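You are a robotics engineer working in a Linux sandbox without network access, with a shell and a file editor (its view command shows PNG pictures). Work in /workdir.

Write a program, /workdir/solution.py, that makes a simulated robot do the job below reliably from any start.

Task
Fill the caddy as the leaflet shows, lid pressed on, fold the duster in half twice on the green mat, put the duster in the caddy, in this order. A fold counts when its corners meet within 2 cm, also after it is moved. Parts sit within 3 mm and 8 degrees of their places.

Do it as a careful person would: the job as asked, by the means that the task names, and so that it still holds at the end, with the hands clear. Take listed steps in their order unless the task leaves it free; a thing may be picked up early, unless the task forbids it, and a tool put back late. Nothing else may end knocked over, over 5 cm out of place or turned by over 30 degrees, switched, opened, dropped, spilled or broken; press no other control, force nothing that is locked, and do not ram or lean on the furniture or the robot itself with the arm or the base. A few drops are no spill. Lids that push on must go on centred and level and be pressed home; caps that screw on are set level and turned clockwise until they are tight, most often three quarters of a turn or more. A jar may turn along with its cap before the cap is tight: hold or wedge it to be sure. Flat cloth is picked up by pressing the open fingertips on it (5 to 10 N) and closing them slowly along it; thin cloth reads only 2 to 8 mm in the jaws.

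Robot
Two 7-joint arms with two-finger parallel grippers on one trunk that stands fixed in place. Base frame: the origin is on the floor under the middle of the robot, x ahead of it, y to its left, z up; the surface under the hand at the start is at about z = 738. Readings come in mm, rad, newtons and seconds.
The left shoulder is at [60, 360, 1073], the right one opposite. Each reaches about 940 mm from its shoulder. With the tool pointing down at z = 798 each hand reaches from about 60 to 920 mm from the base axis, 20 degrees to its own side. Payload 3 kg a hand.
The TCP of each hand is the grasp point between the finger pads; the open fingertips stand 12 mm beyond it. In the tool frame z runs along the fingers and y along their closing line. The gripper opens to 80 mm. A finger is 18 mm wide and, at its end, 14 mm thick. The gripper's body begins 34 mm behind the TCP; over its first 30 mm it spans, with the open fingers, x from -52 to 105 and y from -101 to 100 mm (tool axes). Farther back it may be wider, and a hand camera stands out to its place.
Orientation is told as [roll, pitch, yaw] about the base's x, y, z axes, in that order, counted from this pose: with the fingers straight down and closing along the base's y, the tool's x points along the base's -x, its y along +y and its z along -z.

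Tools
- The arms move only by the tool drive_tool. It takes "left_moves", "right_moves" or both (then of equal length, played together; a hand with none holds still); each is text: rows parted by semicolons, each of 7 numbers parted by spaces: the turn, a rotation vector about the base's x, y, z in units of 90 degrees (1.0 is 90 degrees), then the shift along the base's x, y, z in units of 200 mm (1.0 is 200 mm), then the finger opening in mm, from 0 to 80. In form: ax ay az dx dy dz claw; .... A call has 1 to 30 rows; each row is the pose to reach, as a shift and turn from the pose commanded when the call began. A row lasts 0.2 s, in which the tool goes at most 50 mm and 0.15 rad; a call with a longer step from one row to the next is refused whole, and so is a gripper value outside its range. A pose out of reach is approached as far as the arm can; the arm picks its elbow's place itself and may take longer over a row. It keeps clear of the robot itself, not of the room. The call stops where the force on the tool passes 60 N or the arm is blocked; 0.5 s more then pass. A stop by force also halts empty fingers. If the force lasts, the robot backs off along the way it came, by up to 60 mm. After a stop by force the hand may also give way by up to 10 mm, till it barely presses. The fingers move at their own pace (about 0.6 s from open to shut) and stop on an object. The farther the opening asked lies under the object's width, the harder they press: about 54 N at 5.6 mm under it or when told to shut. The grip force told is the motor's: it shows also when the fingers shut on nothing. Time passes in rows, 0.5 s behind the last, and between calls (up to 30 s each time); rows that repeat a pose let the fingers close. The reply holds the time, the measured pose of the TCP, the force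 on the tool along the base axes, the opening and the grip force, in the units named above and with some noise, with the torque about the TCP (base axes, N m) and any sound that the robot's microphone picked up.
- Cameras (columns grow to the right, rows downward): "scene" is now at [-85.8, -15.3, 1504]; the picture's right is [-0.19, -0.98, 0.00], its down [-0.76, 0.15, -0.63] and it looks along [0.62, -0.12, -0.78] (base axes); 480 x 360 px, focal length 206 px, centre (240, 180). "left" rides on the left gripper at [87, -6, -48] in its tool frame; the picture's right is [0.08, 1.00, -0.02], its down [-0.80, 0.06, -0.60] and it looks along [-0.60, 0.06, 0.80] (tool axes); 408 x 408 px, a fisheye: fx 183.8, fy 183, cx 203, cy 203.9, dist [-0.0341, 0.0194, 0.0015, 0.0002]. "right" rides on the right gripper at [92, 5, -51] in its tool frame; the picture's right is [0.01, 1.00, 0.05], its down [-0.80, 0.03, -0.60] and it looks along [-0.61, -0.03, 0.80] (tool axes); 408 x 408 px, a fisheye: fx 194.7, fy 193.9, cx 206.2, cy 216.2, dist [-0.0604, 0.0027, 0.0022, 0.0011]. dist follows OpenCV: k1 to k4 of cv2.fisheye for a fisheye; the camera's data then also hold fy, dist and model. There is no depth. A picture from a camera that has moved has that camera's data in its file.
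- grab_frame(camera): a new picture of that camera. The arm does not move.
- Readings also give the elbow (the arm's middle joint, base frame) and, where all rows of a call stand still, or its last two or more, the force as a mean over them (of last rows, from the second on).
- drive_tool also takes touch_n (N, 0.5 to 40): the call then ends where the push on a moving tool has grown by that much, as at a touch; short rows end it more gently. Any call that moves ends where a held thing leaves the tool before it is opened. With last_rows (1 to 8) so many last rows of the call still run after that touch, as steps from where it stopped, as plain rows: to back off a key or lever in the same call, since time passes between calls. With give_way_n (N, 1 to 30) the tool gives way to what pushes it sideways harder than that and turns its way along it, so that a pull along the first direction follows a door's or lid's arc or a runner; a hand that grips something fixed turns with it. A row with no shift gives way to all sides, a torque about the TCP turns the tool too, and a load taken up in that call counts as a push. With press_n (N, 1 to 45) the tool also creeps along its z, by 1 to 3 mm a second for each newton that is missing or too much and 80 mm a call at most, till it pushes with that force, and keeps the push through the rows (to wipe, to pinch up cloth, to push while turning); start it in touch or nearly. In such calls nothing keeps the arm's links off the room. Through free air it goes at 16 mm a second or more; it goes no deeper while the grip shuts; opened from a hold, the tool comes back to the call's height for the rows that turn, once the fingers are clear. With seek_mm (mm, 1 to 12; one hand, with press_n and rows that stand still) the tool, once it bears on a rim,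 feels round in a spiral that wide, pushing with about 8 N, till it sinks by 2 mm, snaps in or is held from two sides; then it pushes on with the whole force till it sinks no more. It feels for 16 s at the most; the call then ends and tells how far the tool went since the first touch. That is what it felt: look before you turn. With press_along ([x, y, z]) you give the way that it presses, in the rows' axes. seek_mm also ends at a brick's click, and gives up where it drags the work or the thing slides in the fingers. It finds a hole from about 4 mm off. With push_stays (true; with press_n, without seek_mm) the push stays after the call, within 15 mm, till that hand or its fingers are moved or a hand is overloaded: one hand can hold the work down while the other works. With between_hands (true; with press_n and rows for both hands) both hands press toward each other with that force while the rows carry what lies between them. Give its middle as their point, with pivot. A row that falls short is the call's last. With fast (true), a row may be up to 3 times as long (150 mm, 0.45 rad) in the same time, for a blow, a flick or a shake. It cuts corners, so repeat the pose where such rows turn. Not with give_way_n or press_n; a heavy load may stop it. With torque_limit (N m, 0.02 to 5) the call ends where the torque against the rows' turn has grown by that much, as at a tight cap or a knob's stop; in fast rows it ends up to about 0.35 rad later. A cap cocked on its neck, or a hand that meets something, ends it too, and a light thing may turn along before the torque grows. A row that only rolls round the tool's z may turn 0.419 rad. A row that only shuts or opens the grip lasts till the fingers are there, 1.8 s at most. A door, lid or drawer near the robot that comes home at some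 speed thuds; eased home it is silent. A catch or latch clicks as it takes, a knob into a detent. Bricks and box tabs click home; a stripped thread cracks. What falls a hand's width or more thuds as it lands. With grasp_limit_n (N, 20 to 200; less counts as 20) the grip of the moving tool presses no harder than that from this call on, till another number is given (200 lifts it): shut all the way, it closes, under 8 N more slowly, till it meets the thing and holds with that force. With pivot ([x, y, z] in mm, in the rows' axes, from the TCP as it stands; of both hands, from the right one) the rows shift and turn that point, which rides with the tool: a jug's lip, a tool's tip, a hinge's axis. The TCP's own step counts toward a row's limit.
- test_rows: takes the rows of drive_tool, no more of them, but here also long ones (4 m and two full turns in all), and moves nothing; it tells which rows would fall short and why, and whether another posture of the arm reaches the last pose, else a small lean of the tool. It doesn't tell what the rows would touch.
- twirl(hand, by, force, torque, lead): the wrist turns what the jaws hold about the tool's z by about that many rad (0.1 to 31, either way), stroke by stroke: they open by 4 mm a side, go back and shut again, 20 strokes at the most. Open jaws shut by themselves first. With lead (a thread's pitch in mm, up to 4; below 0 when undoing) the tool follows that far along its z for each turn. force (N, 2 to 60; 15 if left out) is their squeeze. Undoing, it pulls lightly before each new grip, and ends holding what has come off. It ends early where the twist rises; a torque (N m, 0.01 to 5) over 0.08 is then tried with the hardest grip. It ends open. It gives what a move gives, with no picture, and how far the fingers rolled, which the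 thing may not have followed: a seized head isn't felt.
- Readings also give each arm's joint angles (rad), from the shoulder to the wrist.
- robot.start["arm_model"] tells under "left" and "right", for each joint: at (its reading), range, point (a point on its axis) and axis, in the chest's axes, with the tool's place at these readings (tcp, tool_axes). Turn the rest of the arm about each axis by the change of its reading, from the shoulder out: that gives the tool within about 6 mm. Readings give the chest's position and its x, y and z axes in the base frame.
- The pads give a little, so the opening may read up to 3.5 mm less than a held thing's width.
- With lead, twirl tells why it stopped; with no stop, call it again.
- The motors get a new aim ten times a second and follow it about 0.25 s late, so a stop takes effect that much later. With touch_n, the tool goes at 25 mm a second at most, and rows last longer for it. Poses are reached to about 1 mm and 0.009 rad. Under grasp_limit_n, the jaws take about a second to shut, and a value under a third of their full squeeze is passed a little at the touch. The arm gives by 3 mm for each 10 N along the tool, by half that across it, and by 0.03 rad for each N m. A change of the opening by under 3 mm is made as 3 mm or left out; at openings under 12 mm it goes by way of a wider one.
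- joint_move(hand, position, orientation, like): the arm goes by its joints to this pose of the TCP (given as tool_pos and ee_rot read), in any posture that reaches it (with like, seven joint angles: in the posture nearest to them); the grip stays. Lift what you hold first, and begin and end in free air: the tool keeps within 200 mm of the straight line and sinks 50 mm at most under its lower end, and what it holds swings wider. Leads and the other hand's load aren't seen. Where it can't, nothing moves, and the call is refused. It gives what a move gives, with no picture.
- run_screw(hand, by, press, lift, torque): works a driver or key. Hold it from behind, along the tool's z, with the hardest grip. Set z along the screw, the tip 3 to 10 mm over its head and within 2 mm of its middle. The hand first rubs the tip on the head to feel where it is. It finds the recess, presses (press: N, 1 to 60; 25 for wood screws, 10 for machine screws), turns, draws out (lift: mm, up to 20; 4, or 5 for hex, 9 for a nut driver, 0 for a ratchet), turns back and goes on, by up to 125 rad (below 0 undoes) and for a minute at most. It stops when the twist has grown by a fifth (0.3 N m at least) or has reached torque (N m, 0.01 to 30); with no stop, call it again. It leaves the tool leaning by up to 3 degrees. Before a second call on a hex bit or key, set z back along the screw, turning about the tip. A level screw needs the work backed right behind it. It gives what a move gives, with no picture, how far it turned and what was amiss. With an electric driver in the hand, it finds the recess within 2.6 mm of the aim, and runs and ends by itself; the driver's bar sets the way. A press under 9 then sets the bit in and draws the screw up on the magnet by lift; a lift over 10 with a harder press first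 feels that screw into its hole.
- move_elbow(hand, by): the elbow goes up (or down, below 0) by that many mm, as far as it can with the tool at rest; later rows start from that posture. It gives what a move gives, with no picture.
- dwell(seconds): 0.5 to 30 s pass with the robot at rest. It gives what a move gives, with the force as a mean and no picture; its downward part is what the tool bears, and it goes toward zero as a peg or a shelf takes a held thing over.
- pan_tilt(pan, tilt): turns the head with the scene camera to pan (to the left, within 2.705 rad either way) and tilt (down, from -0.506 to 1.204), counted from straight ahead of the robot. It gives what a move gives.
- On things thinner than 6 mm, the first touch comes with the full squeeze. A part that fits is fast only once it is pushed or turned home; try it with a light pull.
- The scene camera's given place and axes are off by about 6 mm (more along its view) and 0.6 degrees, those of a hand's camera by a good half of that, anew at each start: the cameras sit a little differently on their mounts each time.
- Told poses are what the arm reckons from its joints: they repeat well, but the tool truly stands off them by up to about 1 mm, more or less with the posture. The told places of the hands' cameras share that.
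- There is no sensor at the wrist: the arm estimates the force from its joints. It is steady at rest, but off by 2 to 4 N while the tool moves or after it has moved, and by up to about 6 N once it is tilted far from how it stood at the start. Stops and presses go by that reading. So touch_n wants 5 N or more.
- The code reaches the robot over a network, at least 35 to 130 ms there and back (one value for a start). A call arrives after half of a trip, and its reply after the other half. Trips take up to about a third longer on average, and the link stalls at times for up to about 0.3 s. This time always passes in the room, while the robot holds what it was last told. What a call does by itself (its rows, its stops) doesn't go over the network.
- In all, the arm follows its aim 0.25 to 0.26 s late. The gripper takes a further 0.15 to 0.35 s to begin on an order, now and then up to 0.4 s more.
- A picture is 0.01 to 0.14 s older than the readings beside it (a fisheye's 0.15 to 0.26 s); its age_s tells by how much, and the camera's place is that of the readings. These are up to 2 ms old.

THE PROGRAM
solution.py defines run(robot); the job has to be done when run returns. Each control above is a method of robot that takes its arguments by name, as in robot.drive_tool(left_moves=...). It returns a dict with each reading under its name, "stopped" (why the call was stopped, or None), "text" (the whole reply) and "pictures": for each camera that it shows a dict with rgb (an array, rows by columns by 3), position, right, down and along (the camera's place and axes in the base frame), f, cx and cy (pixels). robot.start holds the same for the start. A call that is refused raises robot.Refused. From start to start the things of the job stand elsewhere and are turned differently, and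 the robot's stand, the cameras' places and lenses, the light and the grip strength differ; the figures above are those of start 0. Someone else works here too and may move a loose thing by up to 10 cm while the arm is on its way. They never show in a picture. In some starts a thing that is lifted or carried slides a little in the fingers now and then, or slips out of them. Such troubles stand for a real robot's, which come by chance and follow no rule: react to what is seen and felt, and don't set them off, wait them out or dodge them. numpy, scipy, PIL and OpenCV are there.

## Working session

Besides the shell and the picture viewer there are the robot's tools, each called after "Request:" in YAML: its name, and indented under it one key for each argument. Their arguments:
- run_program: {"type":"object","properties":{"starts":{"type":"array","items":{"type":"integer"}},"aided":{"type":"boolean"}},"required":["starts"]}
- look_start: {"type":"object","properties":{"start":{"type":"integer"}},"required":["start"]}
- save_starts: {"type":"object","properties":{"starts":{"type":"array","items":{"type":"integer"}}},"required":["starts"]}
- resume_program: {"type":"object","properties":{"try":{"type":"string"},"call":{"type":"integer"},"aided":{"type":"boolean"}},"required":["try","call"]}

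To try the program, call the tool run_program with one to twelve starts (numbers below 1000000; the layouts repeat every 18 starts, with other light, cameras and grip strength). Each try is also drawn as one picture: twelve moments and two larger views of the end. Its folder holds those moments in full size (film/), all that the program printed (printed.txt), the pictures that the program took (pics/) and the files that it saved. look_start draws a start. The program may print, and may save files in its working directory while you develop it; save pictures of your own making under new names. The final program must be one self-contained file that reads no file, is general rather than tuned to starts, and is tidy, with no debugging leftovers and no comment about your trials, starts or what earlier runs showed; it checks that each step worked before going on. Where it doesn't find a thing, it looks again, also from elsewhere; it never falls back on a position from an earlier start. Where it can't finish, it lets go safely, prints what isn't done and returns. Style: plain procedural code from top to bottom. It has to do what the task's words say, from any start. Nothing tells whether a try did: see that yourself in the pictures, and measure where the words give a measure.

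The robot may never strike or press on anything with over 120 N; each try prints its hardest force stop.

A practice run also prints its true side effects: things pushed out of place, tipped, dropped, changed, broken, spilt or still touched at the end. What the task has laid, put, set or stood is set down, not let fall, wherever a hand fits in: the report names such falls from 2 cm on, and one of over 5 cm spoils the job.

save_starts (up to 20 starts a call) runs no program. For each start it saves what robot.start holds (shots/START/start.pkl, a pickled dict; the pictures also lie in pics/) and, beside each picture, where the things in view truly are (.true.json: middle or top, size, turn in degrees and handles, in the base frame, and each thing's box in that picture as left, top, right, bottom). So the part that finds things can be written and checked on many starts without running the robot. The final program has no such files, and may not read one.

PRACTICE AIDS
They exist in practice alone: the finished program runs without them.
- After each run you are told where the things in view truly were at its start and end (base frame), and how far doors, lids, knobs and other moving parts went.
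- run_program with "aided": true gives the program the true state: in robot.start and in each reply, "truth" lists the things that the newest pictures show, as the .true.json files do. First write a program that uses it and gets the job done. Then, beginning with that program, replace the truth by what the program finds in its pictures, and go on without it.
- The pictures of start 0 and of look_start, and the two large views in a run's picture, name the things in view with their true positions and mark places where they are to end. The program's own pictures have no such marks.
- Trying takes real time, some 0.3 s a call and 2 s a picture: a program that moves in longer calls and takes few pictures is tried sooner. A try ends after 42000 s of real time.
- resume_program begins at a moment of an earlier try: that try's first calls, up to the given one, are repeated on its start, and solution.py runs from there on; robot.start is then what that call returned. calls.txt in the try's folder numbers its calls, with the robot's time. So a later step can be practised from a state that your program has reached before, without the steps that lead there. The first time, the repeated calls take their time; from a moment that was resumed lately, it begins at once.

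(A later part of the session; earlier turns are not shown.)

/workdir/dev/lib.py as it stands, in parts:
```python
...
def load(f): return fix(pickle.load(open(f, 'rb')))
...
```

```bash
cd /workdir && cat src/f_cloth.py
```

```text
# ---------------------------------------------------------------- seeing the duster

def choose_bench():
    """Choose the stretch of the mat's front edge behind which the duster is folded."""
    middle = job.mat.mean(0)
    front = min((job.mat + np.roll(job.mat, 1, axis=0)) / 2, key=lambda side: unit(side - middle)[0])
    job.ahead = bearing(middle - front)
    left = heading(job.ahead + 90)

    def merit(spot):
        reach = max(apart(spot + 290 * heading(job.ahead) + 135 * SIDE[hand] * left, SHOULDER[hand]) for hand in HANDS)
        return 2 * min(np.abs((caddy_outline() - spot) @ left).min(), 260) - reach

    job.edge = max((front + offset * left for offset in range(-240, 241, 10)), key=merit)


def bench(ahead, left=0.0, height=0.0):
    """A point told from the middle of the chosen stretch of the mat's front edge."""
    return above(job.edge + ahead * heading(job.ahead) + left * heading(job.ahead + 90), height)


def trace_duster(picture, near):
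    """The duster's shape on a grid round a place, or None if it is not in the picture."""
    grid = level_grid(near, 280, 1)
    tint, seen = sample(picture, grid, "tint"), in_view(picture, grid)
    on_mat = np.minimum(depth_inside(job.mat, grid), -35 - depth_inside(caddy_outline(), grid))
    rough = largest_patch(ndimage.binary_opening(is_warm(tint) & seen & (on_mat > -10), iterations=3))
    if rough.sum() < 90 ** 2:
        return None
    warmth, hue, away = tint[..., 0], tint[..., 0] - tint[..., 1], ndimage.distance_transform_edt(~rough)
    mask = np.where(on_mat > 10, (warmth > 0.5 * np.median(warmth[rough])) & (away < 25),
                    (hue > 0.5 * np.median(hue[rough])) & (away < 8))
    mask = ndimage.binary_fill_holes(largest_patch(ndimage.binary_opening(mask)))
    cells = cv2.findContours(mask.astype(np.uint8), cv2.RETR_EXTERNAL, cv2.CHAIN_APPROX_NONE)[0][0][:, 0, ::-1]
    outline = grid[tuple(cells.T)]
    centre, _, yaw = cv2.minAreaRect(outline[:, :2].astype(np.float32))
    yaw = job.ahead + wrap(4 * (yaw - job.ahead)) / 4
    return SimpleNamespace(grid=grid, mask=mask, cells=cells, outline=outline, area=int(mask.sum()), centre=above(centre, 0),
                           yaw=yaw, depth=np.ptp(outline @ heading(yaw)), width=np.ptp(outline @ heading(yaw + 90)),
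                           corners=outer_corners(outline, yaw), eye=picture["place"],
                           whole=not (mask & ~ndimage.binary_erosion(seen, iterations=4)).any())


def see_duster(near, height=330):
    """Look down on the duster; if it is not near this place, search the mat for it."""
    for _ in range(3):
        hand, choices = take_turn(near), []
        for turn, pitch in ((0, 10), (0, 5), (-90 * SIDE[hand], 10), (180, 10)):
            for short in (0, 40, 80, 160):
                eye, axes = above(near, height) - short * heading(job.ahead), facing(job.ahead + turn, pitch)
                choices.append((eye - axes @ CAMERA, axes, 0.2 * abs(turn) + short - 4 * pitch))
        travel_to_best(hand, ranked_poses(hand, choices, 80), hold=1, grip=80)
        duster = trace_duster(take_picture(hand), above(near, 3))
        if duster and duster.whole and apart(duster.centre, near) < 90:
            job.things["duster"] = np.empty((0, 3))
            return duster
        if duster:
            near, height = duster.centre, 380
        else:
            survey()
            near, height = job.things["duster"].mean(0) if len(job.things["duster"]) else bench(170), 380
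    raise Setback("the duster was not found")


def outer_corners(outline, yaw):
    """The outline's four corners as they lie on the bench: far left, near left, near right, far right."""
    reaches = [outline @ heading(yaw + angle) for angle in (45, 135, 225, 315)]
    return np.array([outline[reach > reach.max() - 2].mean(0) for reach in reaches])


def measure_corners(duster):
    """Put the duster's corners where they are seen from straight above, at the heights that follow from both views."""
    for index, aslant in enumerate(duster.corners):
        view = trace_duster(look_at("right", aslant, 230), aslant)
        if view is None:
            raise Setback("the duster is no longer where it was")
        corner = outer_corners(view.outline, duster.yaw)[index]
        rays = np.array([view.eye - corner, aslant - duster.eye])
        duster.corners[index] = corner + np.linalg.lstsq(rays.T, aslant - corner, rcond=None)[0][0] * rays[0]
    return duster


def corner_faults(duster):
    """How far the outline stays from making a right angle at each corner."""
    faults = []
    for index, corner in enumerate(outer_corners(duster.outline, duster.yaw)):
        sides = np.array([heading(duster.yaw + 90 * index), heading(duster.yaw + 90 * index + 90)])
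        spread = duster.outline[np.linalg.norm(duster.outline - corner, axis=1) < 70] @ sides.T
        faults.append(np.linalg.norm(spread - spread.max(0), axis=1).min())
    return np.array(faults)


# ---------------------------------------------------------------- handling cloth

def slide_duster(start, yaw, turn, *goals):
    """Press the open fingers on the duster, turn them, and slide them to each goal."""
    hand = take_turn(start)
    if yaw is None:
        yaw = bearing(start - SHOULDER[hand]) - 45 * SIDE[hand] - turn / 2
    axes = min((facing(yaw + flip) for flip in (0, 180)), key=lambda axes: abs(wrist_twist(hand, start, axes) + turn / 2))
    travel(hand, above(start, 65), axes, grip=70)
    touch_down(hand, 57)
    height = position(hand)[2] - job.table
    move(*({hand: (above(goal, height), turned(UP, turn) @ axes)} for goal in goals), step=20, press_n=5)
    shift([hand], 70 * UP)


def inner_places(duster, margin):
    """The places that lie this far inside the outline, or nearly as far as any."""
    depth = ndimage.distance_transform_edt(duster.mask)
    return duster.grid[depth > min(margin, 0.8 * depth.max())]


def line_up(duster, turn):
    """Turn the duster and slide it to the middle of the bench; give its new shape."""
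    cloth = inner_places(duster, 40)
    slide_duster(cloth[np.linalg.norm(cloth - cloth.mean(0), axis=1).argmin()], None, turn, bench(MIDDLE))
    return see_duster(bench(MIDDLE))


def holds_cloth(hand):
    return 0.7 < opening(hand) < 15


def carry(*stops, **options):
    """Move hands that hold the duster."""
    arrive(*stops, **options)
    if not all(holds_cloth(hand) for hand in stops[0]):
        raise Setback("the duster slipped out of a hand")


def hover(poses, height, grip):
    """Bring the hands from the sides to this height over {hand: (place, axes)}."""
    unwind()
    outward = heading(job.ahead + 90)
    stops = [{hand: (above(place + aside * SIDE[hand] * outward, height + rise), axes) for hand, (place, axes) in poses.items()}
             for aside, rise in ((70, 130), (0, 45), (0, 0))]
    arrive(*stops[:2], step=45, grip=grip)
    arrive(stops[2], step=25)


def pinch(hands, grip, layers=1):
    """Press the open fingertips on the cloth under them and shut them; tell whether they hold that many layers."""
    work_fingers(hands, [grip] * 5 + list(np.arange(grip - 9, 14, -9))[:10 * (layers - 1)] + [0] * 4, press_n=10, grasp_limit_n=45)
    trace('pinched', grip, *[opening(h) for h in hands], pics=hands)
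    return all(holds_cloth(hand) and opening(hand) > LAYERS[layers] for hand in hands)


def let_cloth_go(hands, grip):
    """Open the fingers while they bear lightly on the cloth, which smooths out the pinch, and lift them."""
    work_fingers(hands, [0] * 3 + [grip] * 2, press_n=5)
    shift(hands, 70 * UP)


def hold_across(ahead, height, span, splay=0.0, lean=0.0):
    """Poses of both hands on a line along the mat's front edge, cameras outward.

    The cameras are turned ahead by splay, and the hands lean ahead by lean."""
    return {hand: (bench(ahead, SIDE[hand] * span / 2, height),
                   turned(heading(job.ahead + 90), lean) @ facing(job.ahead - SIDE[hand] * (90 + splay), -7 * (span < 150)))
            for hand in HANDS}


# ---------------------------------------------------------------- spreading the duster

def drape(duster):
    """Slide most of the duster over the table's edge, where it falls open, and back; give its new shape."""
    cloth = inner_places(duster, 38)
    offsets = cloth - cloth.mean(0)
    start = cloth[(offsets @ heading(job.ahead) - np.abs(offsets @ heading(job.ahead + 90))).argmax()]
    slide_duster(start, job.ahead, 0, bench(150), *[bench(28)] * 5, bench(MIDDLE + 110))
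    return see_duster(bench(MIDDLE))


def draw_out(duster):
    """Lift the duster by its top layer at a long side and trail it over the bench, which undoes folds; give its new shape."""
    outward = heading(duster.yaw + (180 if duster.width > duster.depth else 90))
    cloth = inner_places(duster, 20)
    offsets = cloth - cloth.mean(0)
    place = cloth[(offsets @ outward - np.abs(offsets @ np.cross(outward, UP))).argmax()]
    hand = take_turn(place)
    axes = min((facing(bearing(outward) + flip) for flip in (0, 180)), key=lambda axes: abs(wrist_twist(hand, place, axes)))
    travel(hand, above(place, 50), axes, grip=PINCH)
    go(hand, above(place, 20))
    if pinch([hand], PINCH):
        way = ((-35, 400), (-35, 190), (40, 50), (MIDDLE + 110, 19))
        carry({hand: (above(place, 300), axes)}, *({hand: (bench(ahead, 0, height), axes)} for ahead, height in way))
    let_cloth_go([hand], PINCH)
    return see_duster(bench(MIDDLE))


def open_out(duster):
    """Let one side after the other fall open until the whole duster shows; give its shape."""
    areas = []
    for count in range(24):
        if areas and duster.area > 0.95 * DUSTER ** 2 and corner_faults(duster).max() < 24:
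            return duster
        areas.append(duster.area)
        if len(areas) > 4 and duster.area < min(0.75 * DUSTER ** 2, 1.1 * areas[-5]):
            duster, areas = draw_out(duster), []
            trace('drawn out', round(duster.area / DUSTER ** 2, 2), pics=[])
        askew = duster.yaw - job.ahead if duster.area > 0.6 * DUSTER ** 2 else 0
        duster = drape(line_up(duster, wrap((90 if count % 2 else 180) - askew)))
        trace('draped', round(duster.area / DUSTER ** 2, 2), np.array([duster.depth, duster.width, corner_faults(duster).max()]).round(), pics=[])
    raise Setback("the duster did not fall open")


def pull_diagonal(ends, length):
    """Press on the duster at a left and a right corner, and draw them apart to this length."""
    ways = {hand: SIDE[hand] * heading(bearing(ends[0] - ends[1])) for hand in HANDS}
    hover({hand: (end - 55 * ways[hand], facing(bearing(-ways[hand]))) for hand, end in zip(HANDS, ends)}, 18, 30)
    pulls = [0] * 4 + list(np.linspace(0, 4 + 0.5 * (length - apart(*ends)), 6))
    drive({hand: [(position(hand) + pull * ways[hand], tool_axes(hand), 30) for pull in pulls] for hand in HANDS}, press_n=6)
    shift(HANDS, 70 * UP)


def pull_square(duster):
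    """Draw the open duster's diagonals out until its sides are taut and at right angles; give its shape."""
    for leeway in (6, 7, 8, 9, 10, 12, 14):
        if abs(duster.yaw - job.ahead) > 12 or apart(duster.centre, bench(MIDDLE)) > 40:
            duster = line_up(duster, job.ahead - duster.yaw)
        corners = measure_corners(duster).corners
        sides = [apart(corners[index], corners[index - 1]) for index in range(4)]
        short, long = sorted((corners[[0, 2]], corners[[1, 3]]), key=lambda ends: apart(*ends))
        trace('measured', np.round(sides), round(apart(*long) - apart(*short)), pics=[])
        if apart(*long) - apart(*short) < leeway and np.ptp(sides) < leeway + 4:
            return duster
        pull_diagonal(short, np.sqrt(2) * np.mean(sorted(sides)[2:]))
        duster = see_duster(bench(MIDDLE))
    raise Setback("the duster does not lie flat")
```

```bash
cd /workdir && cat src/f_fold.py src/g_main.py
```

```text
# ---------------------------------------------------------------- folding the duster

def fold_across(duster, layers, grip):
    """Pinch up the duster's middle line, let its halves hang, and pull it back onto the mat doubled."""
    corners = duster.corners * [1, 1, 0]
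    along, across = corners[[0, 3]].mean(0) - corners[[1, 2]].mean(0), corners[:2].mean(0) - corners[2:].mean(0)
    line, poses = unit(across + np.cross(UP, along)), {}
    crossing = duster.outline[np.abs((duster.outline - corners.mean(0)) @ np.cross(line, UP)) < 1]
    for hand in HANDS:
        outward = SIDE[hand] * line
        poses[hand] = (crossing[(crossing @ outward).argmax()] - 15 * outward, facing(bearing(-outward), -7))
    hover(poses, 18, grip)
    if not pinch(HANDS, grip, layers):
        let_cloth_go(HANDS, grip)
        return see_duster(bench(MIDDLE))
    log('at', in_bench(np.array([position(h) for h in HANDS])))
    drop, span = np.linalg.norm(along) / 2, apart(position("left"), position("right"))
    carry({hand: (above(position(hand), 100), tool_axes(hand)) for hand in HANDS}, hold_across(100, drop + 35, span), step=25, hold=2)
    trace('hang', span, pics=HANDS)
    carry(hold_across(-70, drop + 35, span), hold_across(-70, 50, span),
          *(hold_across(ahead, height, span, lean=16) for ahead, height in ((-10, 25), (20, 20), (drop + 40, 20))), step=20)
    work_fingers(HANDS, [25, 25])
    shift(HANDS, 70 * UP)
    return see_duster(bench(120), 280)


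def folds_of(duster):
    """How often the duster looks neatly folded in half."""
    short, long = sorted((duster.depth, duster.width))
    if duster.area < 0.85 * short * long or abs(short - DUSTER / 2 - 10) > 18:
        return 0
    return 2 if long < DUSTER / 2 + 28 else int(abs(long - DUSTER - 10) < 25)


def fold_duster():
    """Spread the duster out and fold it in half twice, so that its corners meet at the near left."""
    survey()
    choose_bench()
    fold_twice(open_out(see_duster(bench(MIDDLE))))


def fold_twice(duster):
    for grip in (PINCH, 54, 64):
        duster = fold_across(pull_square(duster), 1, grip)
        if duster.area < 0.75 * DUSTER ** 2:
            break
    trace('ONCE', duster.depth, duster.width, duster.area / duster.depth / duster.width, pics=[])
    if folds_of(duster) != 1:
        raise Setback("the first fold went wrong")
    duster = line_up(duster, job.ahead - 90 - duster.yaw)
    for grip in (64, 72, 80):
        trace('turned', duster.depth, duster.width, pics=[])
        duster = fold_across(measure_corners(duster), 2, grip)
        if folds_of(duster) != 1:
            break
    trace('TWICE', duster.depth, duster.width, duster.area / duster.depth / duster.width, pics=[])
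    if folds_of(duster) != 2:
        raise Setback("the second fold went wrong")


# ---------------------------------------------------------------- putting the duster away

def work_outer_finger(outward, grips, **options):
    """Work the right hand's fingers so that only the one on the outward side moves."""
    here, axes = position("right"), tool_axes("right")
    drive({"right": [(here + (max(grip, 8) - max(grips[0], 8)) / 2 * outward, axes, grip) for grip in grips]}, **options)


def pick_folded():
    """Lift all four layers by the middle of the second fold; give how far the duster's middle lay behind the pinch."""
    for roll in (4, 6, 2):
        duster = see_duster(bench(120), 230)
        if folds_of(duster) != 2:
            break
        outward = heading(duster.yaw)
        crossing = duster.outline[np.abs((duster.outline - duster.centre) @ np.cross(UP, outward)) < 2]
        place = crossing[(crossing @ outward).argmax()] - 30 * outward
        travel("right", above(place, 50), turned(np.cross(UP, outward), roll) @ facing(duster.yaw + 90), grip=80)
        go("right", above(place, 26))
        work_outer_finger(outward, [80] * 7 + list(np.linspace(80, 14, 8)) + [0] * 3, press_n=10, grasp_limit_n=60)
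        trace('stack pinched', opening("right"))
        if holds_cloth("right") and opening("right") > LAYERS[4]:
            behind = (position("right") - duster.centre) @ outward
            carry({"right": (above(duster.centre, 130), facing(duster.yaw + 90))}, step=15, hold=2)
            trace('lifted', opening("right"))
            return behind
        release_folded(outward)
    raise Setback("the folded duster could not be picked up")


def release_folded(outward):
    """Stroke the pinch out of the folded duster, and lift the hand."""
    work_outer_finger(outward, [0] * 3 + list(np.linspace(14, 80, 6)) + [80], press_n=4)
    shift(["right"], 70 * UP)


def way_into_tray(behind):
    """Stops that trail the duster over a wall into the tray, and the direction in which they lead."""
    tray, boxes, points = caddy_place("tray", height_of("tray") + 21), hand_boxes(10), obstacles()
    for lean in (0, 8, 16, 24):
        for turn in (-90, 180, 90):
            way = heading(job.caddy.yaw + turn)
            axes = turned(np.cross(tray - SHOULDER["right"], UP), lean) @ facing(bearing(way) + 90)
            point = tray + (behind + 10) * way
            stops = [{"right": (point - back * way + rise * UP, axes)} for back, rise in ((114, 103), (114, 73), (37, 44), (0, 0))]
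            if min(clearance(*stop["right"], boxes, points) for stop in stops) > 3 and in_reach(*stops, {"right": (point + 36 * way, axes)}):
                log('way', lean, turn)
                return stops, way
    raise Setback("the tray is out of reach")


def stow_duster():
    """Lay the folded duster in the caddy's tray."""
    tray = caddy_place("tray", height_of("tray"))
    take_turn(tray)
    empty = look_at("right", tray, 220)
    view = (position("right"), tool_axes("right"))
    stops, way = way_into_tray(pick_folded())
    carry(*stops[:2], step=20, hold=2)
    carry(*stops[2:], step=15)
    release_folded(way)
    travel("right", *view, hold=1)
    trace('STOWED', 'duster' in DEV.truth and true('duster') - tray)
# ---------------------------------------------------------------- the job

def empty_hands():
    """Put down on the mat whatever is still held, and lift the open hands clear."""
    hanging = [hand for hand in HANDS if hand not in job.load and holds_cloth(hand) and position(hand)[2] > job.table + 18]
    if hanging:
        aside = {hand: (position(hand) - job.edge) @ heading(job.ahead + 90) for hand in hanging}
        move(*({hand: (bench(ahead, aside[hand], height), tool_axes(hand)) for hand in hanging} for ahead, height in ((100, 200), (280, 25))))
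    for hand in HANDS:
        if holds(hand):
            try:
                go(hand, above(position(hand), max(position(hand)[2] - job.table + 30, 100)), step=15)
                spot = open_spot(BETWEEN_HANDS, 130)
                choices = [(above(spot, 110), turned(UP, turn) @ job.load[hand].axes, 0) for turn in range(0, 360, 20)]
                travel_to_best(hand, ranked_poses(hand, choices, 80))
                set_down(hand, spot)
            except Setback:
                touch_down(hand, position(hand)[2] - job.table - TIP - 2)
        let_go(hand)
        go(hand, above(position(hand), max(position(hand)[2] - job.table, 200)))


def persist(step, attempts):
    """Try a step until it has worked."""
    for attempt in range(attempts):
        try:
            return step()
        except (Setback, job.robot.Refused) as setback:
            log('SETBACK', step.__name__, str(setback)[:90])
            empty_hands()
            if attempt == attempts - 1:
                raise


def run(robot):
    vars(job).update(robot=robot, readings=dict(robot.start), grip={hand: 80.0 for hand in HANDS}, load={},
                     camera_error={hand: np.zeros(6) for hand in HANDS}, mat_tint={},
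                     table=740.0, scale=1.0, surveys=0, stowed={})
    steps = [(find_caddy, 3, "find the caddy"), (seat_tin, 7, "seat the tin"), (close_tin, 7, "press the lid on"),
             (stand_brush, 7, "stand the brush"), (fold_duster, 8, "fold the duster"), (stow_duster, 4, "put the duster in the caddy")]
    for done, (step, attempts, _) in enumerate(steps):
        try:
            persist(step, attempts)
        except (Setback, robot.Refused) as setback:
            print(f"Stopped: {setback}. Not done: {', '.join(words for _, _, words in steps[done:])}.")
            return
    print("The caddy is filled and the folded duster lies in it.")
```

```bash
cd /workdir && cat dev/build.sh dev/hooks.py dev/x_try.py dev/x_full.py dev/x_cloth.py; ls dev
```

```text
#!/bin/bash
# build.sh [experiment]  : dev build with hooks; no argument: final build
cd /workdir
if [ -z "$1" ]; then cat src/*.py > solution.py; else cat src/*.py dev/hooks.py "$@" > solution.py; fi
python -m py_compile solution.py && python -m pyflakes solution.py 2>/dev/null | head


# ---- development hooks
import pickle, time, sys, copy, traceback
DEV = SimpleNamespace(n=0, truth={}, tag='', t0=time.time(), log=open('log.txt', 'w'), keep=True, calls=0, last={}, limit=1e9)
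def log(*a):
    txt = ' '.join(np.array2string(x, precision=1, suppress_small=True, separator=',', max_line_width=999).replace('\n', '').replace(' ', '') if isinstance(x, np.ndarray) else ('%.2f' % x if isinstance(x, (float, np.floating)) else str(x)) for x in a)
    DEV.log.write('[%d %.0f] %s\n' % (DEV.calls, job.readings['time_s'], txt)); DEV.log.flush()
def note_truth(r):
    tr = r.get('truth') or []
    if isinstance(tr, dict): tr = tr['things']
    for t in tr: DEV.truth[t['name'] + ('_top' if 'top' in t else '')] = t
def where(): return '<'.join([f.name for f in traceback.extract_stack()[::-1] if f.filename == traceback.extract_stack()[-1].filename and f.name not in ('where', 'call', 'drive', 'move', 'go', 'run', 'take_picture', 'snap')][:3])
class Spy:
    def __init__(s, robot):
        s.r = robot; s.start = robot.start; s.Refused = robot.Refused; note_truth(robot.start); DEV.calls = 0
    def __getattr__(s, name):
        def call(**k):
            if job.readings['time_s'] > DEV.limit: DEV.limit = 1e9; raise TimeoutError('time cap')
            r = getattr(s.r, name)(**k); DEV.calls += 1; note_truth(r); DEV.last = r
            if r.get('stopped') and 'as much as was asked' not in r['stopped']: log('STOP', where(), r['stopped'][:110])
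            if name == 'test_rows' and 'short' in r['text'] and getattr(DEV, 'short', 0): log('SHORT', where(), r['text'][:150])
            ex = {k: v for k, v in r.items() if 'sound' in k or 'heard' in k or 'microphone' in k}
            if ex: log('SOUND', where(), ex)
            return r
        return call
_take_picture = take_picture
def take_picture(camera):
    p = _take_picture(camera); DEV.n += 1
    if DEV.keep and 'survey' not in where():
        d = {k: v for k, v in p.items() if k != 'tint'}; d['truth'] = DEV.last.get('truth'); d['table'] = getattr(job, 'table', None); d['tools'] = {h: (position(h), tool_axes(h), opening(h)) for h in HANDS}
        d['state'] = {k: v for k, v in job.__dict__.items() if k not in ('robot', 'readings', 'grid')}; d['call'] = DEV.calls
        pickle.dump(d, open('snap_%03d_%s_%s.pkl' % (DEV.n, camera, DEV.tag or where().replace('look_at<', '').split('<')[0]), 'wb'))
    return p
def snap(camera, tag):
    DEV.tag = tag; p = take_picture(camera); DEV.tag = ''; return p
def true(name, key='centre'): return np.array(DEV.truth[name][key], float)
def dev_begin(robot):
    job.robot = Spy(robot); job.readings = dict(robot.start)
    if 'left_tool_pos' not in job.readings: job.readings.update(robot.dwell(seconds=0.5))
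    job.grip = {h: min(opening(h), 80) if job.readings[h + '_gripper_force'] < 5 else 0 for h in HANDS}
    job.camera_error = {h: np.zeros(6) for h in HANDS}; job.mat_tint = {}; job.table = 740.; job.caddy = None; job.scale = 1.0; job.surveys = 0; job.load = {}; job.stowed = {}
def dev_resume(robot, f):
    dev_begin(robot); st = pickle.load(open('/workdir/runs/' + f, 'rb'))['state']; st.pop('grip'); job.__dict__.update(st)
    if isinstance(job.stowed, list): job.stowed = {'recess': (28, 49), 'hole': (14, 2 + job.scale * BRUSH_LENGTH)}
def tt(n): t = DEV.truth.get(n); return t and (t['centre'], t['tilt'], t['foot_top_z'])
import os
def variant():
    q = open('/workdir/dev/queue.txt').read().split('\n')
    n = max(int(d[:3]) for d in os.listdir('/workdir/runs') if d[:3].isdigit())
    try: n = int(os.path.basename(os.getcwd())[:3])
    except Exception: pass
    return q[1 + n - int(q[0])].split()
def corners(): return true('duster', 'own_corners') - job.table * UP
def gaps():
    c = corners(); return np.array([np.linalg.norm(c[i] - c[j]) for i, j in ((0, 1), (2, 3), (1, 2), (3, 0), (0, 2), (1, 3))]).round().astype(int)
def trace(tag, *a, pics=['right']):
    for h in pics: snap(h, tag)
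    if 'duster' not in DEV.truth: return log(tag, *a)
    c = corners(); d = c - job.edge * [1, 1, 0]; b = np.c_[d @ heading(job.ahead), d @ heading(job.ahead + 90), c[:, 2]].round().astype(int)
    log(tag, *a, '|', b, DEV.truth['duster']['lies_open'], gaps())
def in_bench(c): d = c - job.edge; return np.c_[d @ heading(job.ahead), d @ heading(job.ahead + 90), d[:, 2]].round().astype(int)
def place_hands(duster, insets, grip, pitch=(-7, -7)):
    corners = duster.corners * [1, 1, 0]
    along, across = corners[[0, 3]].mean(0) - corners[[1, 2]].mean(0), corners[:2].mean(0) - corners[2:].mean(0)
    line, poses = unit(across + np.cross(UP, along)), {}
    crossing = duster.outline[np.abs((duster.outline - corners.mean(0)) @ np.cross(line, UP)) < 1]
    for hand, inset, p in zip(HANDS, insets, pitch):
        outward = SIDE[hand] * line
        poses[hand] = (crossing[(crossing @ outward).argmax()] - inset * outward, facing(bearing(-outward), p))
    hover(poses, 18, grip)

def run(robot):
    import glob
    s = os.getcwd().split('start')[-1]
    dev_resume(robot, sorted(glob.glob(f'/workdir/runs/*_start{s}/snap*filled.pkl'))[-1][14:]); DEV.limit = job.readings['time_s'] + 500
    choose_bench()
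    duster = see_duster(bench(MIDDLE)); trace('before', pics=[])
    place_hands(duster, (15, 15), 64)
    work_fingers(HANDS, [64] * 5, press_n=10, grasp_limit_n=45); trace('step', pics=['left'])
    for g in (56, 46, 36, 26, 16, 0):
        work_fingers(HANDS, [g] * 3, press_n=10); trace('step', opening('left'), position('left')[2] - job.table, force('left'), pics=['left'])
    for h in (10, 15, 25):
        shift(HANDS, h * UP, hold=1); trace('step', opening('left'), pics=['left'])
def run(robot):
    try:
        dev_begin(robot); DEV.keep = False; DEV.limit = 800
        persist(find_caddy, 3)
        for step in (seat_tin, close_tin, stand_brush): persist(step, 7)
        DEV.keep = True; snap('right', 'filled'); log('FILLED', job.scale)
        DEV.limit = job.readings['time_s'] + 800
        persist(fold_duster, 3)
        d = see_duster(bench(120), 230); out = heading(d.yaw + 135)
        travel('right', above(d.corners[1] + 20 * out, 40), facing(bearing(-out)), hold=1); snap('right', 'oblique'); shift(['right'], 100 * UP)
        persist(stow_duster, 1)
    except Exception as e:
        log('CRASH', traceback.format_exc()[-600:])
    DEV.keep = True; snap('right', 'end')
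import glob
def run(robot):
    s = os.getcwd().split('start')[-1]
    try:
        dev_resume(robot, sorted(glob.glob(f'/workdir/runs/*_start{s}/snap*filled.pkl'))[-1][14:]); DEV.limit = job.readings['time_s'] + 800
        persist(fold_duster, 2); persist(stow_duster, 1)
    except Exception as e:
        log('CRASH', traceback.format_exc()[-400:])
    snap('right', 'end')
base0.py
build.sh
colours.py
crop.py
heaps.txt
hooks.py
jaws.py
layouts.pkl
lib.py
maps.py
masks.py
old_cloth_060.py
pics.py
plans.py
queue.txt
sheet.py
snaps.py
src_070
sub.py
summ.py
vis.py
x_cloth.py
x_collect.py
x_full.py
x_parts.py
x_try.py
```

```bash
cd /workdir && cat dev/summ.py dev/snaps.py dev/jaws.py dev/sub.py; ls runs | tail -30; cat runs/079_start34/log.txt | cut -c1-200 | head -40
```

```text
import sys,glob,re
for d in sorted(glob.glob(f'/workdir/runs/{sys.argv[1]}_start*'), key=lambda d:int(d.split('start')[1])):
    out=[]
    for l in open(d+'/log.txt'):
        m=re.match(r'\[(\d+) (\d+)\] (\S+) ?(.*)',l)
        if not m: continue
        c,t,k,r=m.groups(); g=re.findall(r'\[([-\d,]+)\]$',r); g=sorted(map(int,g[0].split(','))) if g else None
        if k=='draped': out.append(r.split()[-2][1:] if '|' in r else r.split()[0])
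        elif k=='measured': out.append('sk%s(%s)'%(r.split()[1], g and g[5]-g[4]))
        elif k=='ONCE': out.append(f'ONCE@{c}:{g and g[:2]}')
        elif k=='turned': out.append(f't{g and g[:2]}')
        elif k in('TWICE','STOWED','patted'): out.append(f'{k}@{c}:{g and g[-1]}')
        elif k=='FILLED': out.append(f'FILLED@{c}/{t}s')
        elif k in('SETBACK','STOP'): out.append(f'<{k}@{c} {r[:60]}>')
        elif k in('pinched','stack','lifted'): out.append(k[0]+'('+r.split('|')[0].replace('pinched ','').replace('.00','').replace('0 ',' ').strip()+')')
        elif k in('wound','CADDY','way'): out.append(k if k!='way' else 'way'+r.replace(' ',','))
        elif k in('CRASH','drawn','REOPENED'): out.append(k)
    print(d.split('start')[1]+':',' '.join(out).replace(', ',','))
import sys,glob,cv2,pickle,os
sys.path.insert(0,'/workdir/dev'); import vis
ims=[]
for a in sys.argv[3:]:
    r,ns=a.split(':')
    for n in ns.split(','):
        pat=f'snap_{int(n):03d}_*' if n.isdigit() else f'snap_*{n}*'
        for f in sorted(glob.glob(f'/workdir/runs/{r}*/{pat}.pkl')):
            p=pickle.load(open(f,'rb')); s=float(sys.argv[2])
            im=cv2.resize(p['rgb'][::-1,::-1,::-1],None,fx=s,fy=s,interpolation=cv2.INTER_AREA if s<1 else cv2.INTER_CUBIC); cv2.putText(im,f.split('start')[1].replace('/snap_',':')[:-4].replace('_right','').replace('_left',''),(3,15),0,0.45,(0,0,255),1); ims.append(im)
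            if os.environ.get('T'):
                tr=p['truth']; tr=tr['things'] if isinstance(tr,dict) else tr
                print(f[14:], [(t['centre'],t.get('yaw'),t.get('tilt')) for t in tr if t['name']==os.environ['T']], p['tools']['right'][0])
vis.tile(ims,int(sys.argv[1]),'/tmp/a.png')
exec(open('/workdir/dev/lib.py').read())
def jaw_view(f, half=(55,36), res=0.3):
    p=retake(f); h='left' if '_left_' in f else 'right'; ax=tool_axes(h)
    u,v=np.meshgrid(np.arange(-half[0],half[0],res),np.arange(-half[1]+8,half[1],res))
    im=sample(p,position(h)+12*ax[:,0]+u[...,None]*ax[:,1]+v[...,None]*ax[:,2])
    im=(255*(im/np.percentile(im,99.5)).clip(0,1)**0.7)[...,::-1].astype(np.uint8).copy()
    cv2.putText(im,f.split('runs/')[1].split('/')[0].replace('_start',':')+' %.1f'%opening(h),(3,15),0,0.5,(0,0,255),1); return im
if __name__=='__main__': vis.tile([jaw_view(f) for f in sys.argv[2:]],int(sys.argv[1]),'/tmp/a.png')
def sub(f, a, b):
    s = open('/workdir/' + f).read(); assert s.count(a) >= 1, (f, a); open('/workdir/' + f, 'w').write(s.replace(a, b))
def cut(f, a, b, new=''):
    s = open('/workdir/' + f).read(); i = s.index(a); j = s.index(b, i) if b else len(s); open('/workdir/' + f, 'w').write(s[:i] + new + s[j:])
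062_start27
062_start28
062_start29
062_start30
062_start31
063_start4
064_start21
065_start21
066_start21
067_start21
068_start21
069_start21
070_start21
074_start25
075_start16
076_start25
077_start104
077_start105
077_start112
077_start133
077_start145
077_start149
077_start34
077_start35
077_start36
077_start38
077_start39
077_start42
078_start34
079_start34
[4 634] before | [[317,76,1],[318,67,1],[29,56,1],[29,58,3]] 0.49 [9,3,290,289,289,290]
[8 642] step | [[320,75,1],[321,66,1],[29,56,1],[29,58,3]] 0.49 [9,3,292,291,291,292]
[10 644] step 56.20 15.80 [0.1,-2.2,10.3] | [[316,75,1],[316,66,1],[35,58,1],[35,59,3]] 0.47 [9,2,282,281,281,282]
[12 646] step 45.50 15.80 [-0.1,-0.7,10.6] | [[310,76,1],[311,67,1],[39,59,1],[38,61,3]] 0.46 [9,3,273,272,272,273]
[14 649] step 35.80 15.80 [-0.6,-0.4,11.3] | [[306,76,1],[307,67,1],[43,58,1],[43,60,3]] 0.45 [9,3,265,264,264,265]
[16 651] step 26.30 15.90 [0.5,0.,9.] | [[300,76,1],[302,67,1],[48,58,1],[48,60,3]] 0.43 [9,3,255,253,253,255]
[18 653] step 14.80 15.90 [-0.1,-2.4,9.1] | [[295,76,1],[297,67,1],[54,60,1],[53,62,3]] 0.41 [9,3,244,242,242,244]
[20 659] step 6.80 15.60 [-1.4,-2.8,10.7] | [[290,75,1],[294,66,1],[59,60,1],[57,62,3]] 0.40 [9,3,236,233,232,237]
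[22 661] step 4.10 | [[288,74,1],[291,66,1],[58,60,1],[57,62,3]] 0.40 [9,3,234,231,231,234]
[24 662] step 4.10 | [[284,75,1],[287,65,1],[63,60,1],[63,61,3]] 0.39 [10,2,225,222,222,225]
[26 663] step 4.10 | [[271,74,1],[273,65,1],[78,63,1],[78,65,3]] 0.34 [10,3,195,193,193,195]
```

```bash
cd /workdir && python dev/jaws.py 4 $(ls runs/079_start34/snap*step* | sed -n '1,2p;3,5p;7p;9,10p')
```

```text
(no output)
```

View /tmp/a.png

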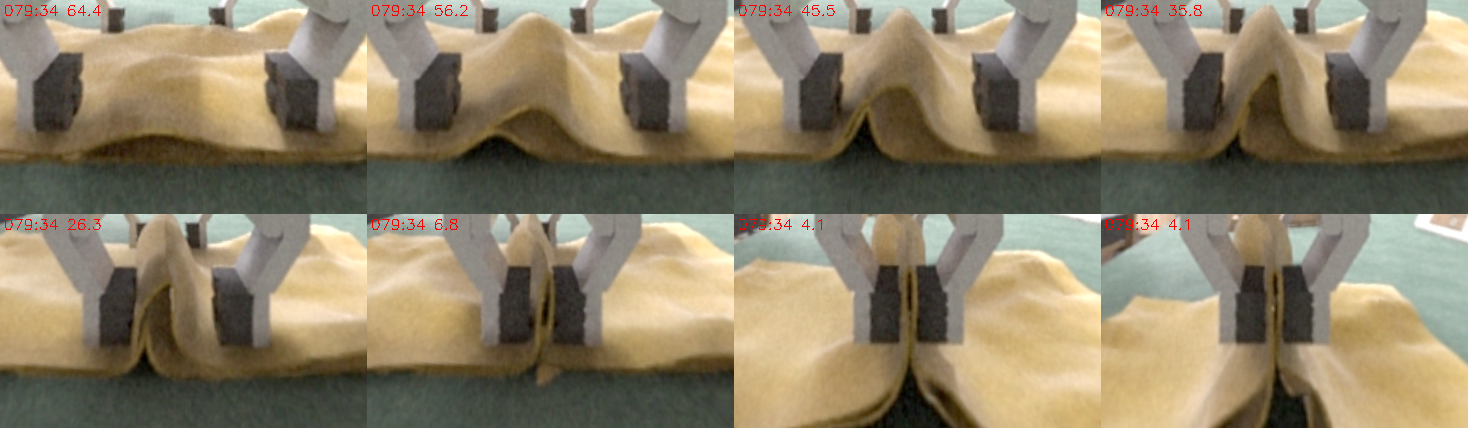

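```bash
cd /workdir && ls runs | sed 's/_start.*//' | uniq -c | tr '\n' ' '; for r in 061 062 064 065 066 067 068 069 070; do echo == $r; python dev/summ.py $r 2>/dev/null | grep -o '^[0-9]*:\|ONCE.*' | tr '\n' ' ' | cut -c1-900; echo; done; for r in 064 065 066 067; do grep -h 'pinched\|hang\|TWICE' runs/${r}_*/log.txt | cut -c1-150; echo; done
```

```text
      1 002       1 003       1 004       1 005       1 006       1 007       1 008       1 009       1 010       1 011       1 012       1 013       1 014       1 015       1 016       1 017       1 018       1 019       1 020       1 021       1 022       1 023       1 024       1 025       1 026       1 027       1 028      12 029       1 030       1 031       1 032       1 033      12 034       3 035       6 036       6 037       1 038      12 039       1 040       1 041       1 042       1 043       1 044       1 045       1 046       1 047       1 048       1 049       1 050       1 051       1 052       1 053       1 054       1 055       1 056      12 057       1 058       1 059       1 060       1 061      12 062       1 063       1 064       1 065       1 066       1 067       1 068       1 069       1 070       1 074       1 075       1 076      12 077       1 078       1 079 == 061
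4: 

== 062
19: 20: 21: 23: ONCE@460:[5,6] t[4,7] p(3.7 5.4) TWICE@497:8 p(5.8) REOPENED <SETBACK@521 fold_duster it found no way there; nothing moved> <SETBACK@526 fold_duster it found no way there; nothing moved> <SETBACK@531 fold_duster it found no way there; nothing moved> CRASH 24: ONCE@312:[4,7] t[4,7] p(2.2 2.1) TWICE@349:192 p(2.7) CRASH 25: 26: ONCE@357:[4,4] t[3,4] p(2.2 3) TWICE@400:59 p(2.2) REOPENED .30 .30 .30 .30 p(4.3) drawn .39 .37 .48 .52 .54 .50 .51 p(2.4) drawn .47 .50 .50 .51 .51 p(3.1) drawn .50 .50 .50 .50 .50 CRASH 27: 28: 29: 30: ONCE@358:[2,5] t[2,5] p(2.2 5.7) TWICE@394:56 p(7.7) REOPENED .29 .30 .30 .30 .30 p(6.8) drawn .27 .27 .28 .28 .29 p(6.8) drawn .38 .39 .39 .40 .56 .57 .58 .58 .58 p() <SETBACK@669 fold_duster the fingers did not get hold of the duster> .54 .57 CRASH 31: 

== 064
21: ONCE@125:[5,6] t[5,5] p(64 4.8 5) TWICE@163:9 s(4.2) l(4) STOWED@180:22 patted@191:26 

== 065
21: 

== 066
21: 

== 067
21: ONCE@73:[5,5] t[5,5] p(64 9 3.8) TWICE@111:19 s(9.5 14.6) l(8.5) STOWED@130:153 

== 068
21: 

== 069
21: 

== 070
21: 

[113 520] pinched 44.00 7.00 2.50 | [[26,127,1],[278,158,1],[316,-135,1],[66,-167,1]] 0.87 [254,252,296,297,391,388]
[117 524] hang 257.16 | [[84,151,35],[95,146,33],[98,-147,34],[91,-142,37]] 0.10 [12,9,293,293,298,288]
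[151 585] pinched 64 4.80 5.00 | [[293,77,2],[289,76,1],[60,64,1],[64,62,3]] 0.39 [4,5,230,229,233,225]
[155 590] hang 109.03 | [[106,66,46],[102,62,46],[99,62,43],[90,62,51]] 0.06 [6,12,4,18,9,13]
[163 608] TWICE 151.10 153.44 0.95 | [[64,65,1],[65,63,2],[63,65,4],[65,60,8]] 0.25 [3,6,4,9,3,6]
[171 622] stack pinched 4.20 | [[67,76,1],[72,72,6],[71,70,21],[99,65,19]] 0.16 [8,29,15,39,21,31]

[8 624] stack pinched 9.00 | [[45,35,1],[67,80,1],[58,63,1],[97,42,22]] 0.20 [50,49,19,56,31,53]


[61 549] pinched 44.00 2.50 5.50 | [[54,138,1],[308,146,1],[323,-150,1],[68,-158,1]] 0.88 [254,254,296,297,394,387]
[65 553] hang 262.31 | [[88,148,34],[99,143,34],[95,-150,35],[90,-146,37]] 0.10 [11,7,293,294,298,289]
[99 615] pinched 64 9.00 3.80 | [[300,69,2],[296,68,1],[58,64,1],[63,62,3]] 0.41 [4,5,238,237,242,233]
[103 619] hang 113.73 | [[108,47,33],[107,45,33],[88,52,31],[86,56,49]] 0.07 [3,18,20,29,21,28]
[111 637] TWICE 153.70 158.45 0.93 | [[49,52,1],[52,47,2],[48,55,4],[65,60,7]] 0.25 [5,18,9,19,4,19]
[119 650] stack pinched 9.50 14.60 | [[45,52,1],[47,46,2],[44,54,4],[60,60,7]] 0.24 [6,18,8,18,4,19]
```

```bash
cd /workdir && grep -n '^def \|"""' dev/old_cloth_060.py | cut -c1-170 | head -70; cat src/d_survey.py | sed -n 1,140p
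```

```text
3:def choose_bench():
4:    """Choose the stretch of the mat's front edge behind which the duster is folded."""
17:def bench(ahead, left=0.0, height=0.0):
18:    """A point told from the middle of the chosen stretch of the mat's front edge."""
22:def trace_duster(picture, near):
23:    """The duster's shape on a grid round a place, or None if it is not in the picture."""
44:def see_duster(near, height=330):
45:    """Look down on the duster; if it is not near this place, search the mat for it."""
65:def duster_tips(duster):
66:    """Where the outline juts out: the place, the way inward and how much of a disc round it is cloth."""
78:def outer_corners(outline, yaw):
79:    """The outline's four corners as they lie on the bench: far left, near left, near right, far right."""
84:def measure_corners(duster):
85:    """Put the duster's corners where they are seen from straight above, at the heights that follow from both views."""
96:def corner_faults(duster):
97:    """How far the outline stays from making a right angle at each corner."""
106:def skew_of(duster):
107:    """By how much the diagonal from far left to near right is longer than the other."""
113:def slide_duster(duster, turn, *goals):
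114:    """Press the open fingers on the duster, turn it on the mat and slide its middle to each goal."""
126:def holds_cloth(hand):
130:def carry(*stops, **options):
131:    """Move hands that hold the duster."""
137:def hover(poses, height, grip):
138:    """Bring the hands from the sides to this height over {hand: (place, axes)}."""
146:def pinch(hands, grip):
147:    """Press the open fingertips on the cloth under them and shut them."""
154:def let_cloth_go(hands, grip):
155:    """Open the fingers while they bear lightly on the cloth, which smooths out the pinch, and lift them."""
160:def hold_across(ahead, height, span, splay=0.0, lean=0.0):
161:    """Poses of both hands on a line along the mat's front edge, cameras outward.
163:    The cameras are turned ahead by splay, and the hands lean ahead by lean."""
171:def draw_out(tip):
172:    """Lift the duster by one tip and trail it over the mat, which pulls a heap apart."""
187:def corner_pair(duster):
188:    """Two tips that look like neighbouring corners, or None; seen from the cloth, the first is the left one."""
200:def shake_out(left, right):
201:    """Lift the duster by two tips, draw them apart, and pull it back onto the mat over the front edge."""
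219:def stroke_corner(duster, index):
220:    """Hold the duster down with one hand, and stroke it out to a corner with the other."""
233:def drape_sides(duster):
234:    """Slide each side in turn over the table's edge, where tucks fall open; give the duster's shape."""
242:def pull_square(duster):
243:    """Draw the shorter diagonal out with both hands."""
253:def smooth_out(duster):
254:    """Work on the open duster until it lies flat and square on the bench; give its shape."""
275:def spread_duster():
276:    """Lay the duster out flat on the bench; give its shape."""
# ---------------------------------------------------------------- the work place

def survey():
    """Look over the whole mat with both hand cameras, from other places each time, and map it."""
    job.surveys += 1
    pictures = []
    lift_hands(200)
    unwind()
    for x, y, spread, pitch in ((690, -160, 230, -8), (560, 60, 230, 0), (470, -70, 350, 15)):
        middle = above((x, y), 380) + 30 * heading(110 * job.surveys)
        move({hand: (middle + [0, spread * SIDE[hand], 0], facing(0, pitch)) for hand in HANDS}, step=45, hold=1, grip=80)
        pictures += [take_picture(hand) for hand in HANDS]
    park(*HANDS)
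    unwind(0.7)
    map_work_place(pictures)
    return pictures


def lift_hands(height):
    move({hand: (above(position(hand), max(position(hand)[2] - job.table, height)), tool_axes(hand)) for hand in HANDS})


def park(*hands):
    move({hand: (above((470, 50 + 470 * SIDE[hand]), 370), facing(0)) for hand in hands}, step=45)


def unwind(limit=1.3):
    """Bring an empty arm whose elbow or wrist has swung round back to its plain posture."""
    for hand in HANDS:
        for x, y in ((600, 300), (520, 400), (660, 420)):
            if np.abs(job.readings[hand + "_joint angles"])[[2, 4]].max() > limit:
                log('wound', hand, np.array(job.readings[hand + "_joint angles"]))
                lift_hands(370)
                park(*HANDS)
                with suppress(job.robot.Refused):
                    job.readings.update(job.robot.joint_move(hand=hand, position=above((x, y * SIDE[hand]), 370).tolist(),
                                                             orientation=[0, 0, 0], like=[0, 0, 0, 2.1, 0, 1, 0]))
                log('unwound', hand, np.array(job.readings[hand + "_joint angles"]))


def open_spot(near, room):
    """A spot of bare mat near a place, with this much room round it if there is."""
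    space = np.minimum(ndimage.distance_transform_edt(job.free) * CELL, room)
    return above(job.grid[peak(space - 0.15 * np.linalg.norm(job.grid - above(near, 0), axis=-1))], 0)


def feel_table():
    """Find the height of the mat by touch."""
    pictures = survey()
    travel("right", above(open_spot(BETWEEN_HANDS, 130), TIP + 35), facing(0), grip=0)
    if not touch_down("right", 75):
        raise Setback("the mat was not felt")
    job.table = position("right")[2] - TIP
    shift(["right"], 110 * UP, grip=80)
    map_work_place(pictures)


def map_work_place(pictures):
    """Find the mat, its free part, the caddy, the duster, the loose parts and what else is in the way."""
    grid = job.grid = level_grid(above((650, -50), 0), 750, CELL)
    views = [(in_view(picture, grid), sample(picture, grid, "tint")) for picture in pictures]
    looks = np.maximum(sum(seen for seen, _ in views), 1)
    free = sum(seen & is_mat(tint) for seen, tint in views) > 0
    free = job.free = largest_patch(ndimage.binary_opening(free, iterations=2))
    if free.sum() * CELL ** 2 < 350 ** 2:
        raise Setback("the green mat is not in view")
    corners = cv2.boxPoints(cv2.minAreaRect(grid[free][:, :2].astype(np.float32)))
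    job.mat = np.array([above(corner, 0) for corner in corners])
    taken = ~free & (depth_inside(job.mat, grid) > 12) & np.any([seen for seen, _ in views], axis=0)

    warmth = np.min([np.where(seen, tint[..., 0], 1) for seen, tint in views], axis=0)
    caddy = rough_caddy(grid, free, taken * np.minimum(warmth, 0.4))
    job.caddy, job.guesses = job.caddy or caddy, {"caddy": caddy.centre}
    near_mat = ndimage.distance_transform_edt(~free) * CELL < 25
    in_caddy = depth_inside(caddy_outline(), grid) > -15
    likely = taken & (near_mat | in_caddy)
    for name in ("tin", "lid"):
        level = grid + height_of(name) * UP
        rings = sum(circle_scores(picture, level, [job.scale * RADIUS[name]])[0] for picture in pictures)
        yellow = sum(in_view(picture, level) * yellowness(sample(picture, level, "tint")).clip(0, 0.3) for picture in pictures)
        yellow = np.minimum(ndimage.uniform_filter(yellow / looks, 7), 0.18)
        job.guesses[name] = best_places(grid, likely * yellow * rings / (looks + 0.5))
    level = grid + HEIGHT["brush"] / 2 * UP
    red = sum(in_view(picture, level) * redness(sample(picture, level, "tint")) for picture in pictures) / looks
    job.guesses["brush"] = best_places(grid, likely * (ndimage.gaussian_filter(red, 1.2) - 0.5 * ndimage.gaussian_filter(red, 8)))

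    warm = sum(seen & is_warm(tint) for seen, tint in views) / looks > 0.6
    duster = largest_patch(ndimage.binary_opening(ndimage.binary_closing(taken & warm & ~in_caddy), iterations=2))
    job.things = {"duster": grid[::2, ::2][duster[::2, ::2]] + HEIGHT["duster"] * UP}
    taken &= ~in_caddy & ~ndimage.binary_dilation(duster, iterations=3)
    bulky = ndimage.binary_opening(taken, iterations=18)
    bulky = ndimage.binary_dilation(bulky, iterations=18, mask=ndimage.binary_opening(taken, iterations=2))
    inward = ndimage.distance_transform_edt(bulky) * CELL
    job.things["others"] = (grid + np.minimum(40 + 3 * inward, TALL)[..., None] * UP)[::3, ::3][bulky[::3, ::3]]
    small = ndimage.binary_opening(taken & ~bulky)
    job.things["parts"] = grid[::2, ::2][small[::2, ::2]] + HEIGHT["tin"] * UP
    sideways = max(job.mat[1] - job.mat[0], job.mat[2] - job.mat[1], key=lambda edge: abs(unit(edge)[1]))
    sideways = sideways * np.sign(sideways @ (job.caddy.centre - job.mat.mean(0)))
    beyond = (grid - job.mat.mean(0) - sideways / 2) @ unit(sideways)
    fence = grid[::4, ::4][((abs(beyond - 62) < 6) & (depth_inside(job.mat, grid) > -70))[::4, ::4]]
    job.things["beside the mat"] = np.concatenate([fence + height * UP for height in range(20, 221, 40)])


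def depth_inside(outline, points):
    """How far points lie inside a convex outline; below zero outside."""
    depths = []
    for corner, following in zip(outline, np.roll(outline, -1, axis=0)):
        normal = unit(np.cross(UP, following - corner))
        depths.append((points - corner) @ normal * np.sign((outline.mean(0) - corner) @ normal))
    return np.min(depths, axis=0)


def rectangle(centre, yaw, length, width):
    return np.array([centre + a * length / 2 * heading(yaw) + b * width / 2 * heading(yaw + 90)
                     for a, b in ((1, 1), (-1, 1), (-1, -1), (1, -1))])


def best_places(grid, score, count=3):
    """The highest peaks of a score, best first."""
    places = []
    for _ in range(count):
        places.append(grid[peak(score)])
        score = np.where(np.linalg.norm(grid - places[-1], axis=-1) < 60, -1, score)
    return places


def rough_caddy(grid, free, warmth):
    """Middle and yaw of the caddy, as the best wood-coloured rectangle of its size with mat round it."""
    offsets = level_grid(np.zeros(3), 230, CELL)
    best = (-np.inf,)
    for yaw in range(-90, 90, 4):
        depth = depth_inside(rectangle(np.zeros(3), yaw, *CADDY_SIZE), offsets)
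        inside, rim = np.clip(depth + 15, 0, 25), np.clip(20 - abs(depth + 20), 0, None)
        score = correlate(free, rim / rim.sum()) + correlate(8 * warmth - 4 * free, inside / inside.sum())
        if score.max() > best[0]:
            best = (score.max(), grid[peak(score)], yaw)
    return SimpleNamespace(centre=best[1], yaw=best[2])


def caddy_outline():
```

```bash
cd /workdir && python - <<'E'
import glob,pickle,numpy as np
np.set_printoptions(precision=0,suppress=True)
for d in sorted(glob.glob('runs/077*')+glob.glob('runs/062*')):
    fs=sorted(glob.glob(d+'/snap*see_duster*'))
    if not fs: continue
    st=pickle.load(open(fs[0],'rb'))['state']
    print(d[5:],st['edge'][:2],round(st['ahead']),round(st['table']),st['caddy'].centre[:2] if hasattr(st['caddy'],'centre') else vars(st['caddy']).keys(),round(st['caddy'].yaw))
E
python dev/snaps.py 3 1.0 077_start34:hang,oblique
```

```text
062_start19 [339. -31.] 9 738 [ 604. -376.] 4
062_start20 [370.   6.] 15 738 [ 668. -301.] 13
062_start21 [455. 117.] -11 742 [ 602. -451.] -13
062_start23 [362.  11.] 35 735 [ 892. -290.] 36
062_start24 [436.  68.] -6 737 [ 611. -432.] 10
062_start26 [326.  61.] -1 735 [ 564. -329.] -8
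062_start27 [437. 102.] 4 753 [ 710. -268.] 13
062_start29 [333. 130.] -12 745 [ 453. -420.] -18
062_start30 [333.  37.] 2 741 [ 558. -340.] -3
062_start31 [426. 115.] -10 746 [ 556. -451.] -3
077_start104 [356.  92.] -9 746 [ 480. -467.] -6
077_start105 [361.  -2.] 33 741 [ 832. -315.] 49
077_start112 [296.  54.] -13 737 [ 376. -560.] 6
077_start145 [336. -29.] 9 738 [ 602. -376.] 4
077_start149 [359.  13.] 35 734 [ 926. -338.] 36
077_start34 [363.  67.] -6 736 [ 551. -439.] -16
077_start35 [402.  36.] 5 744 [ 648. -341.] -11
077_start42 [436.  61.] -5 737 [ 612. -434.] 11
```

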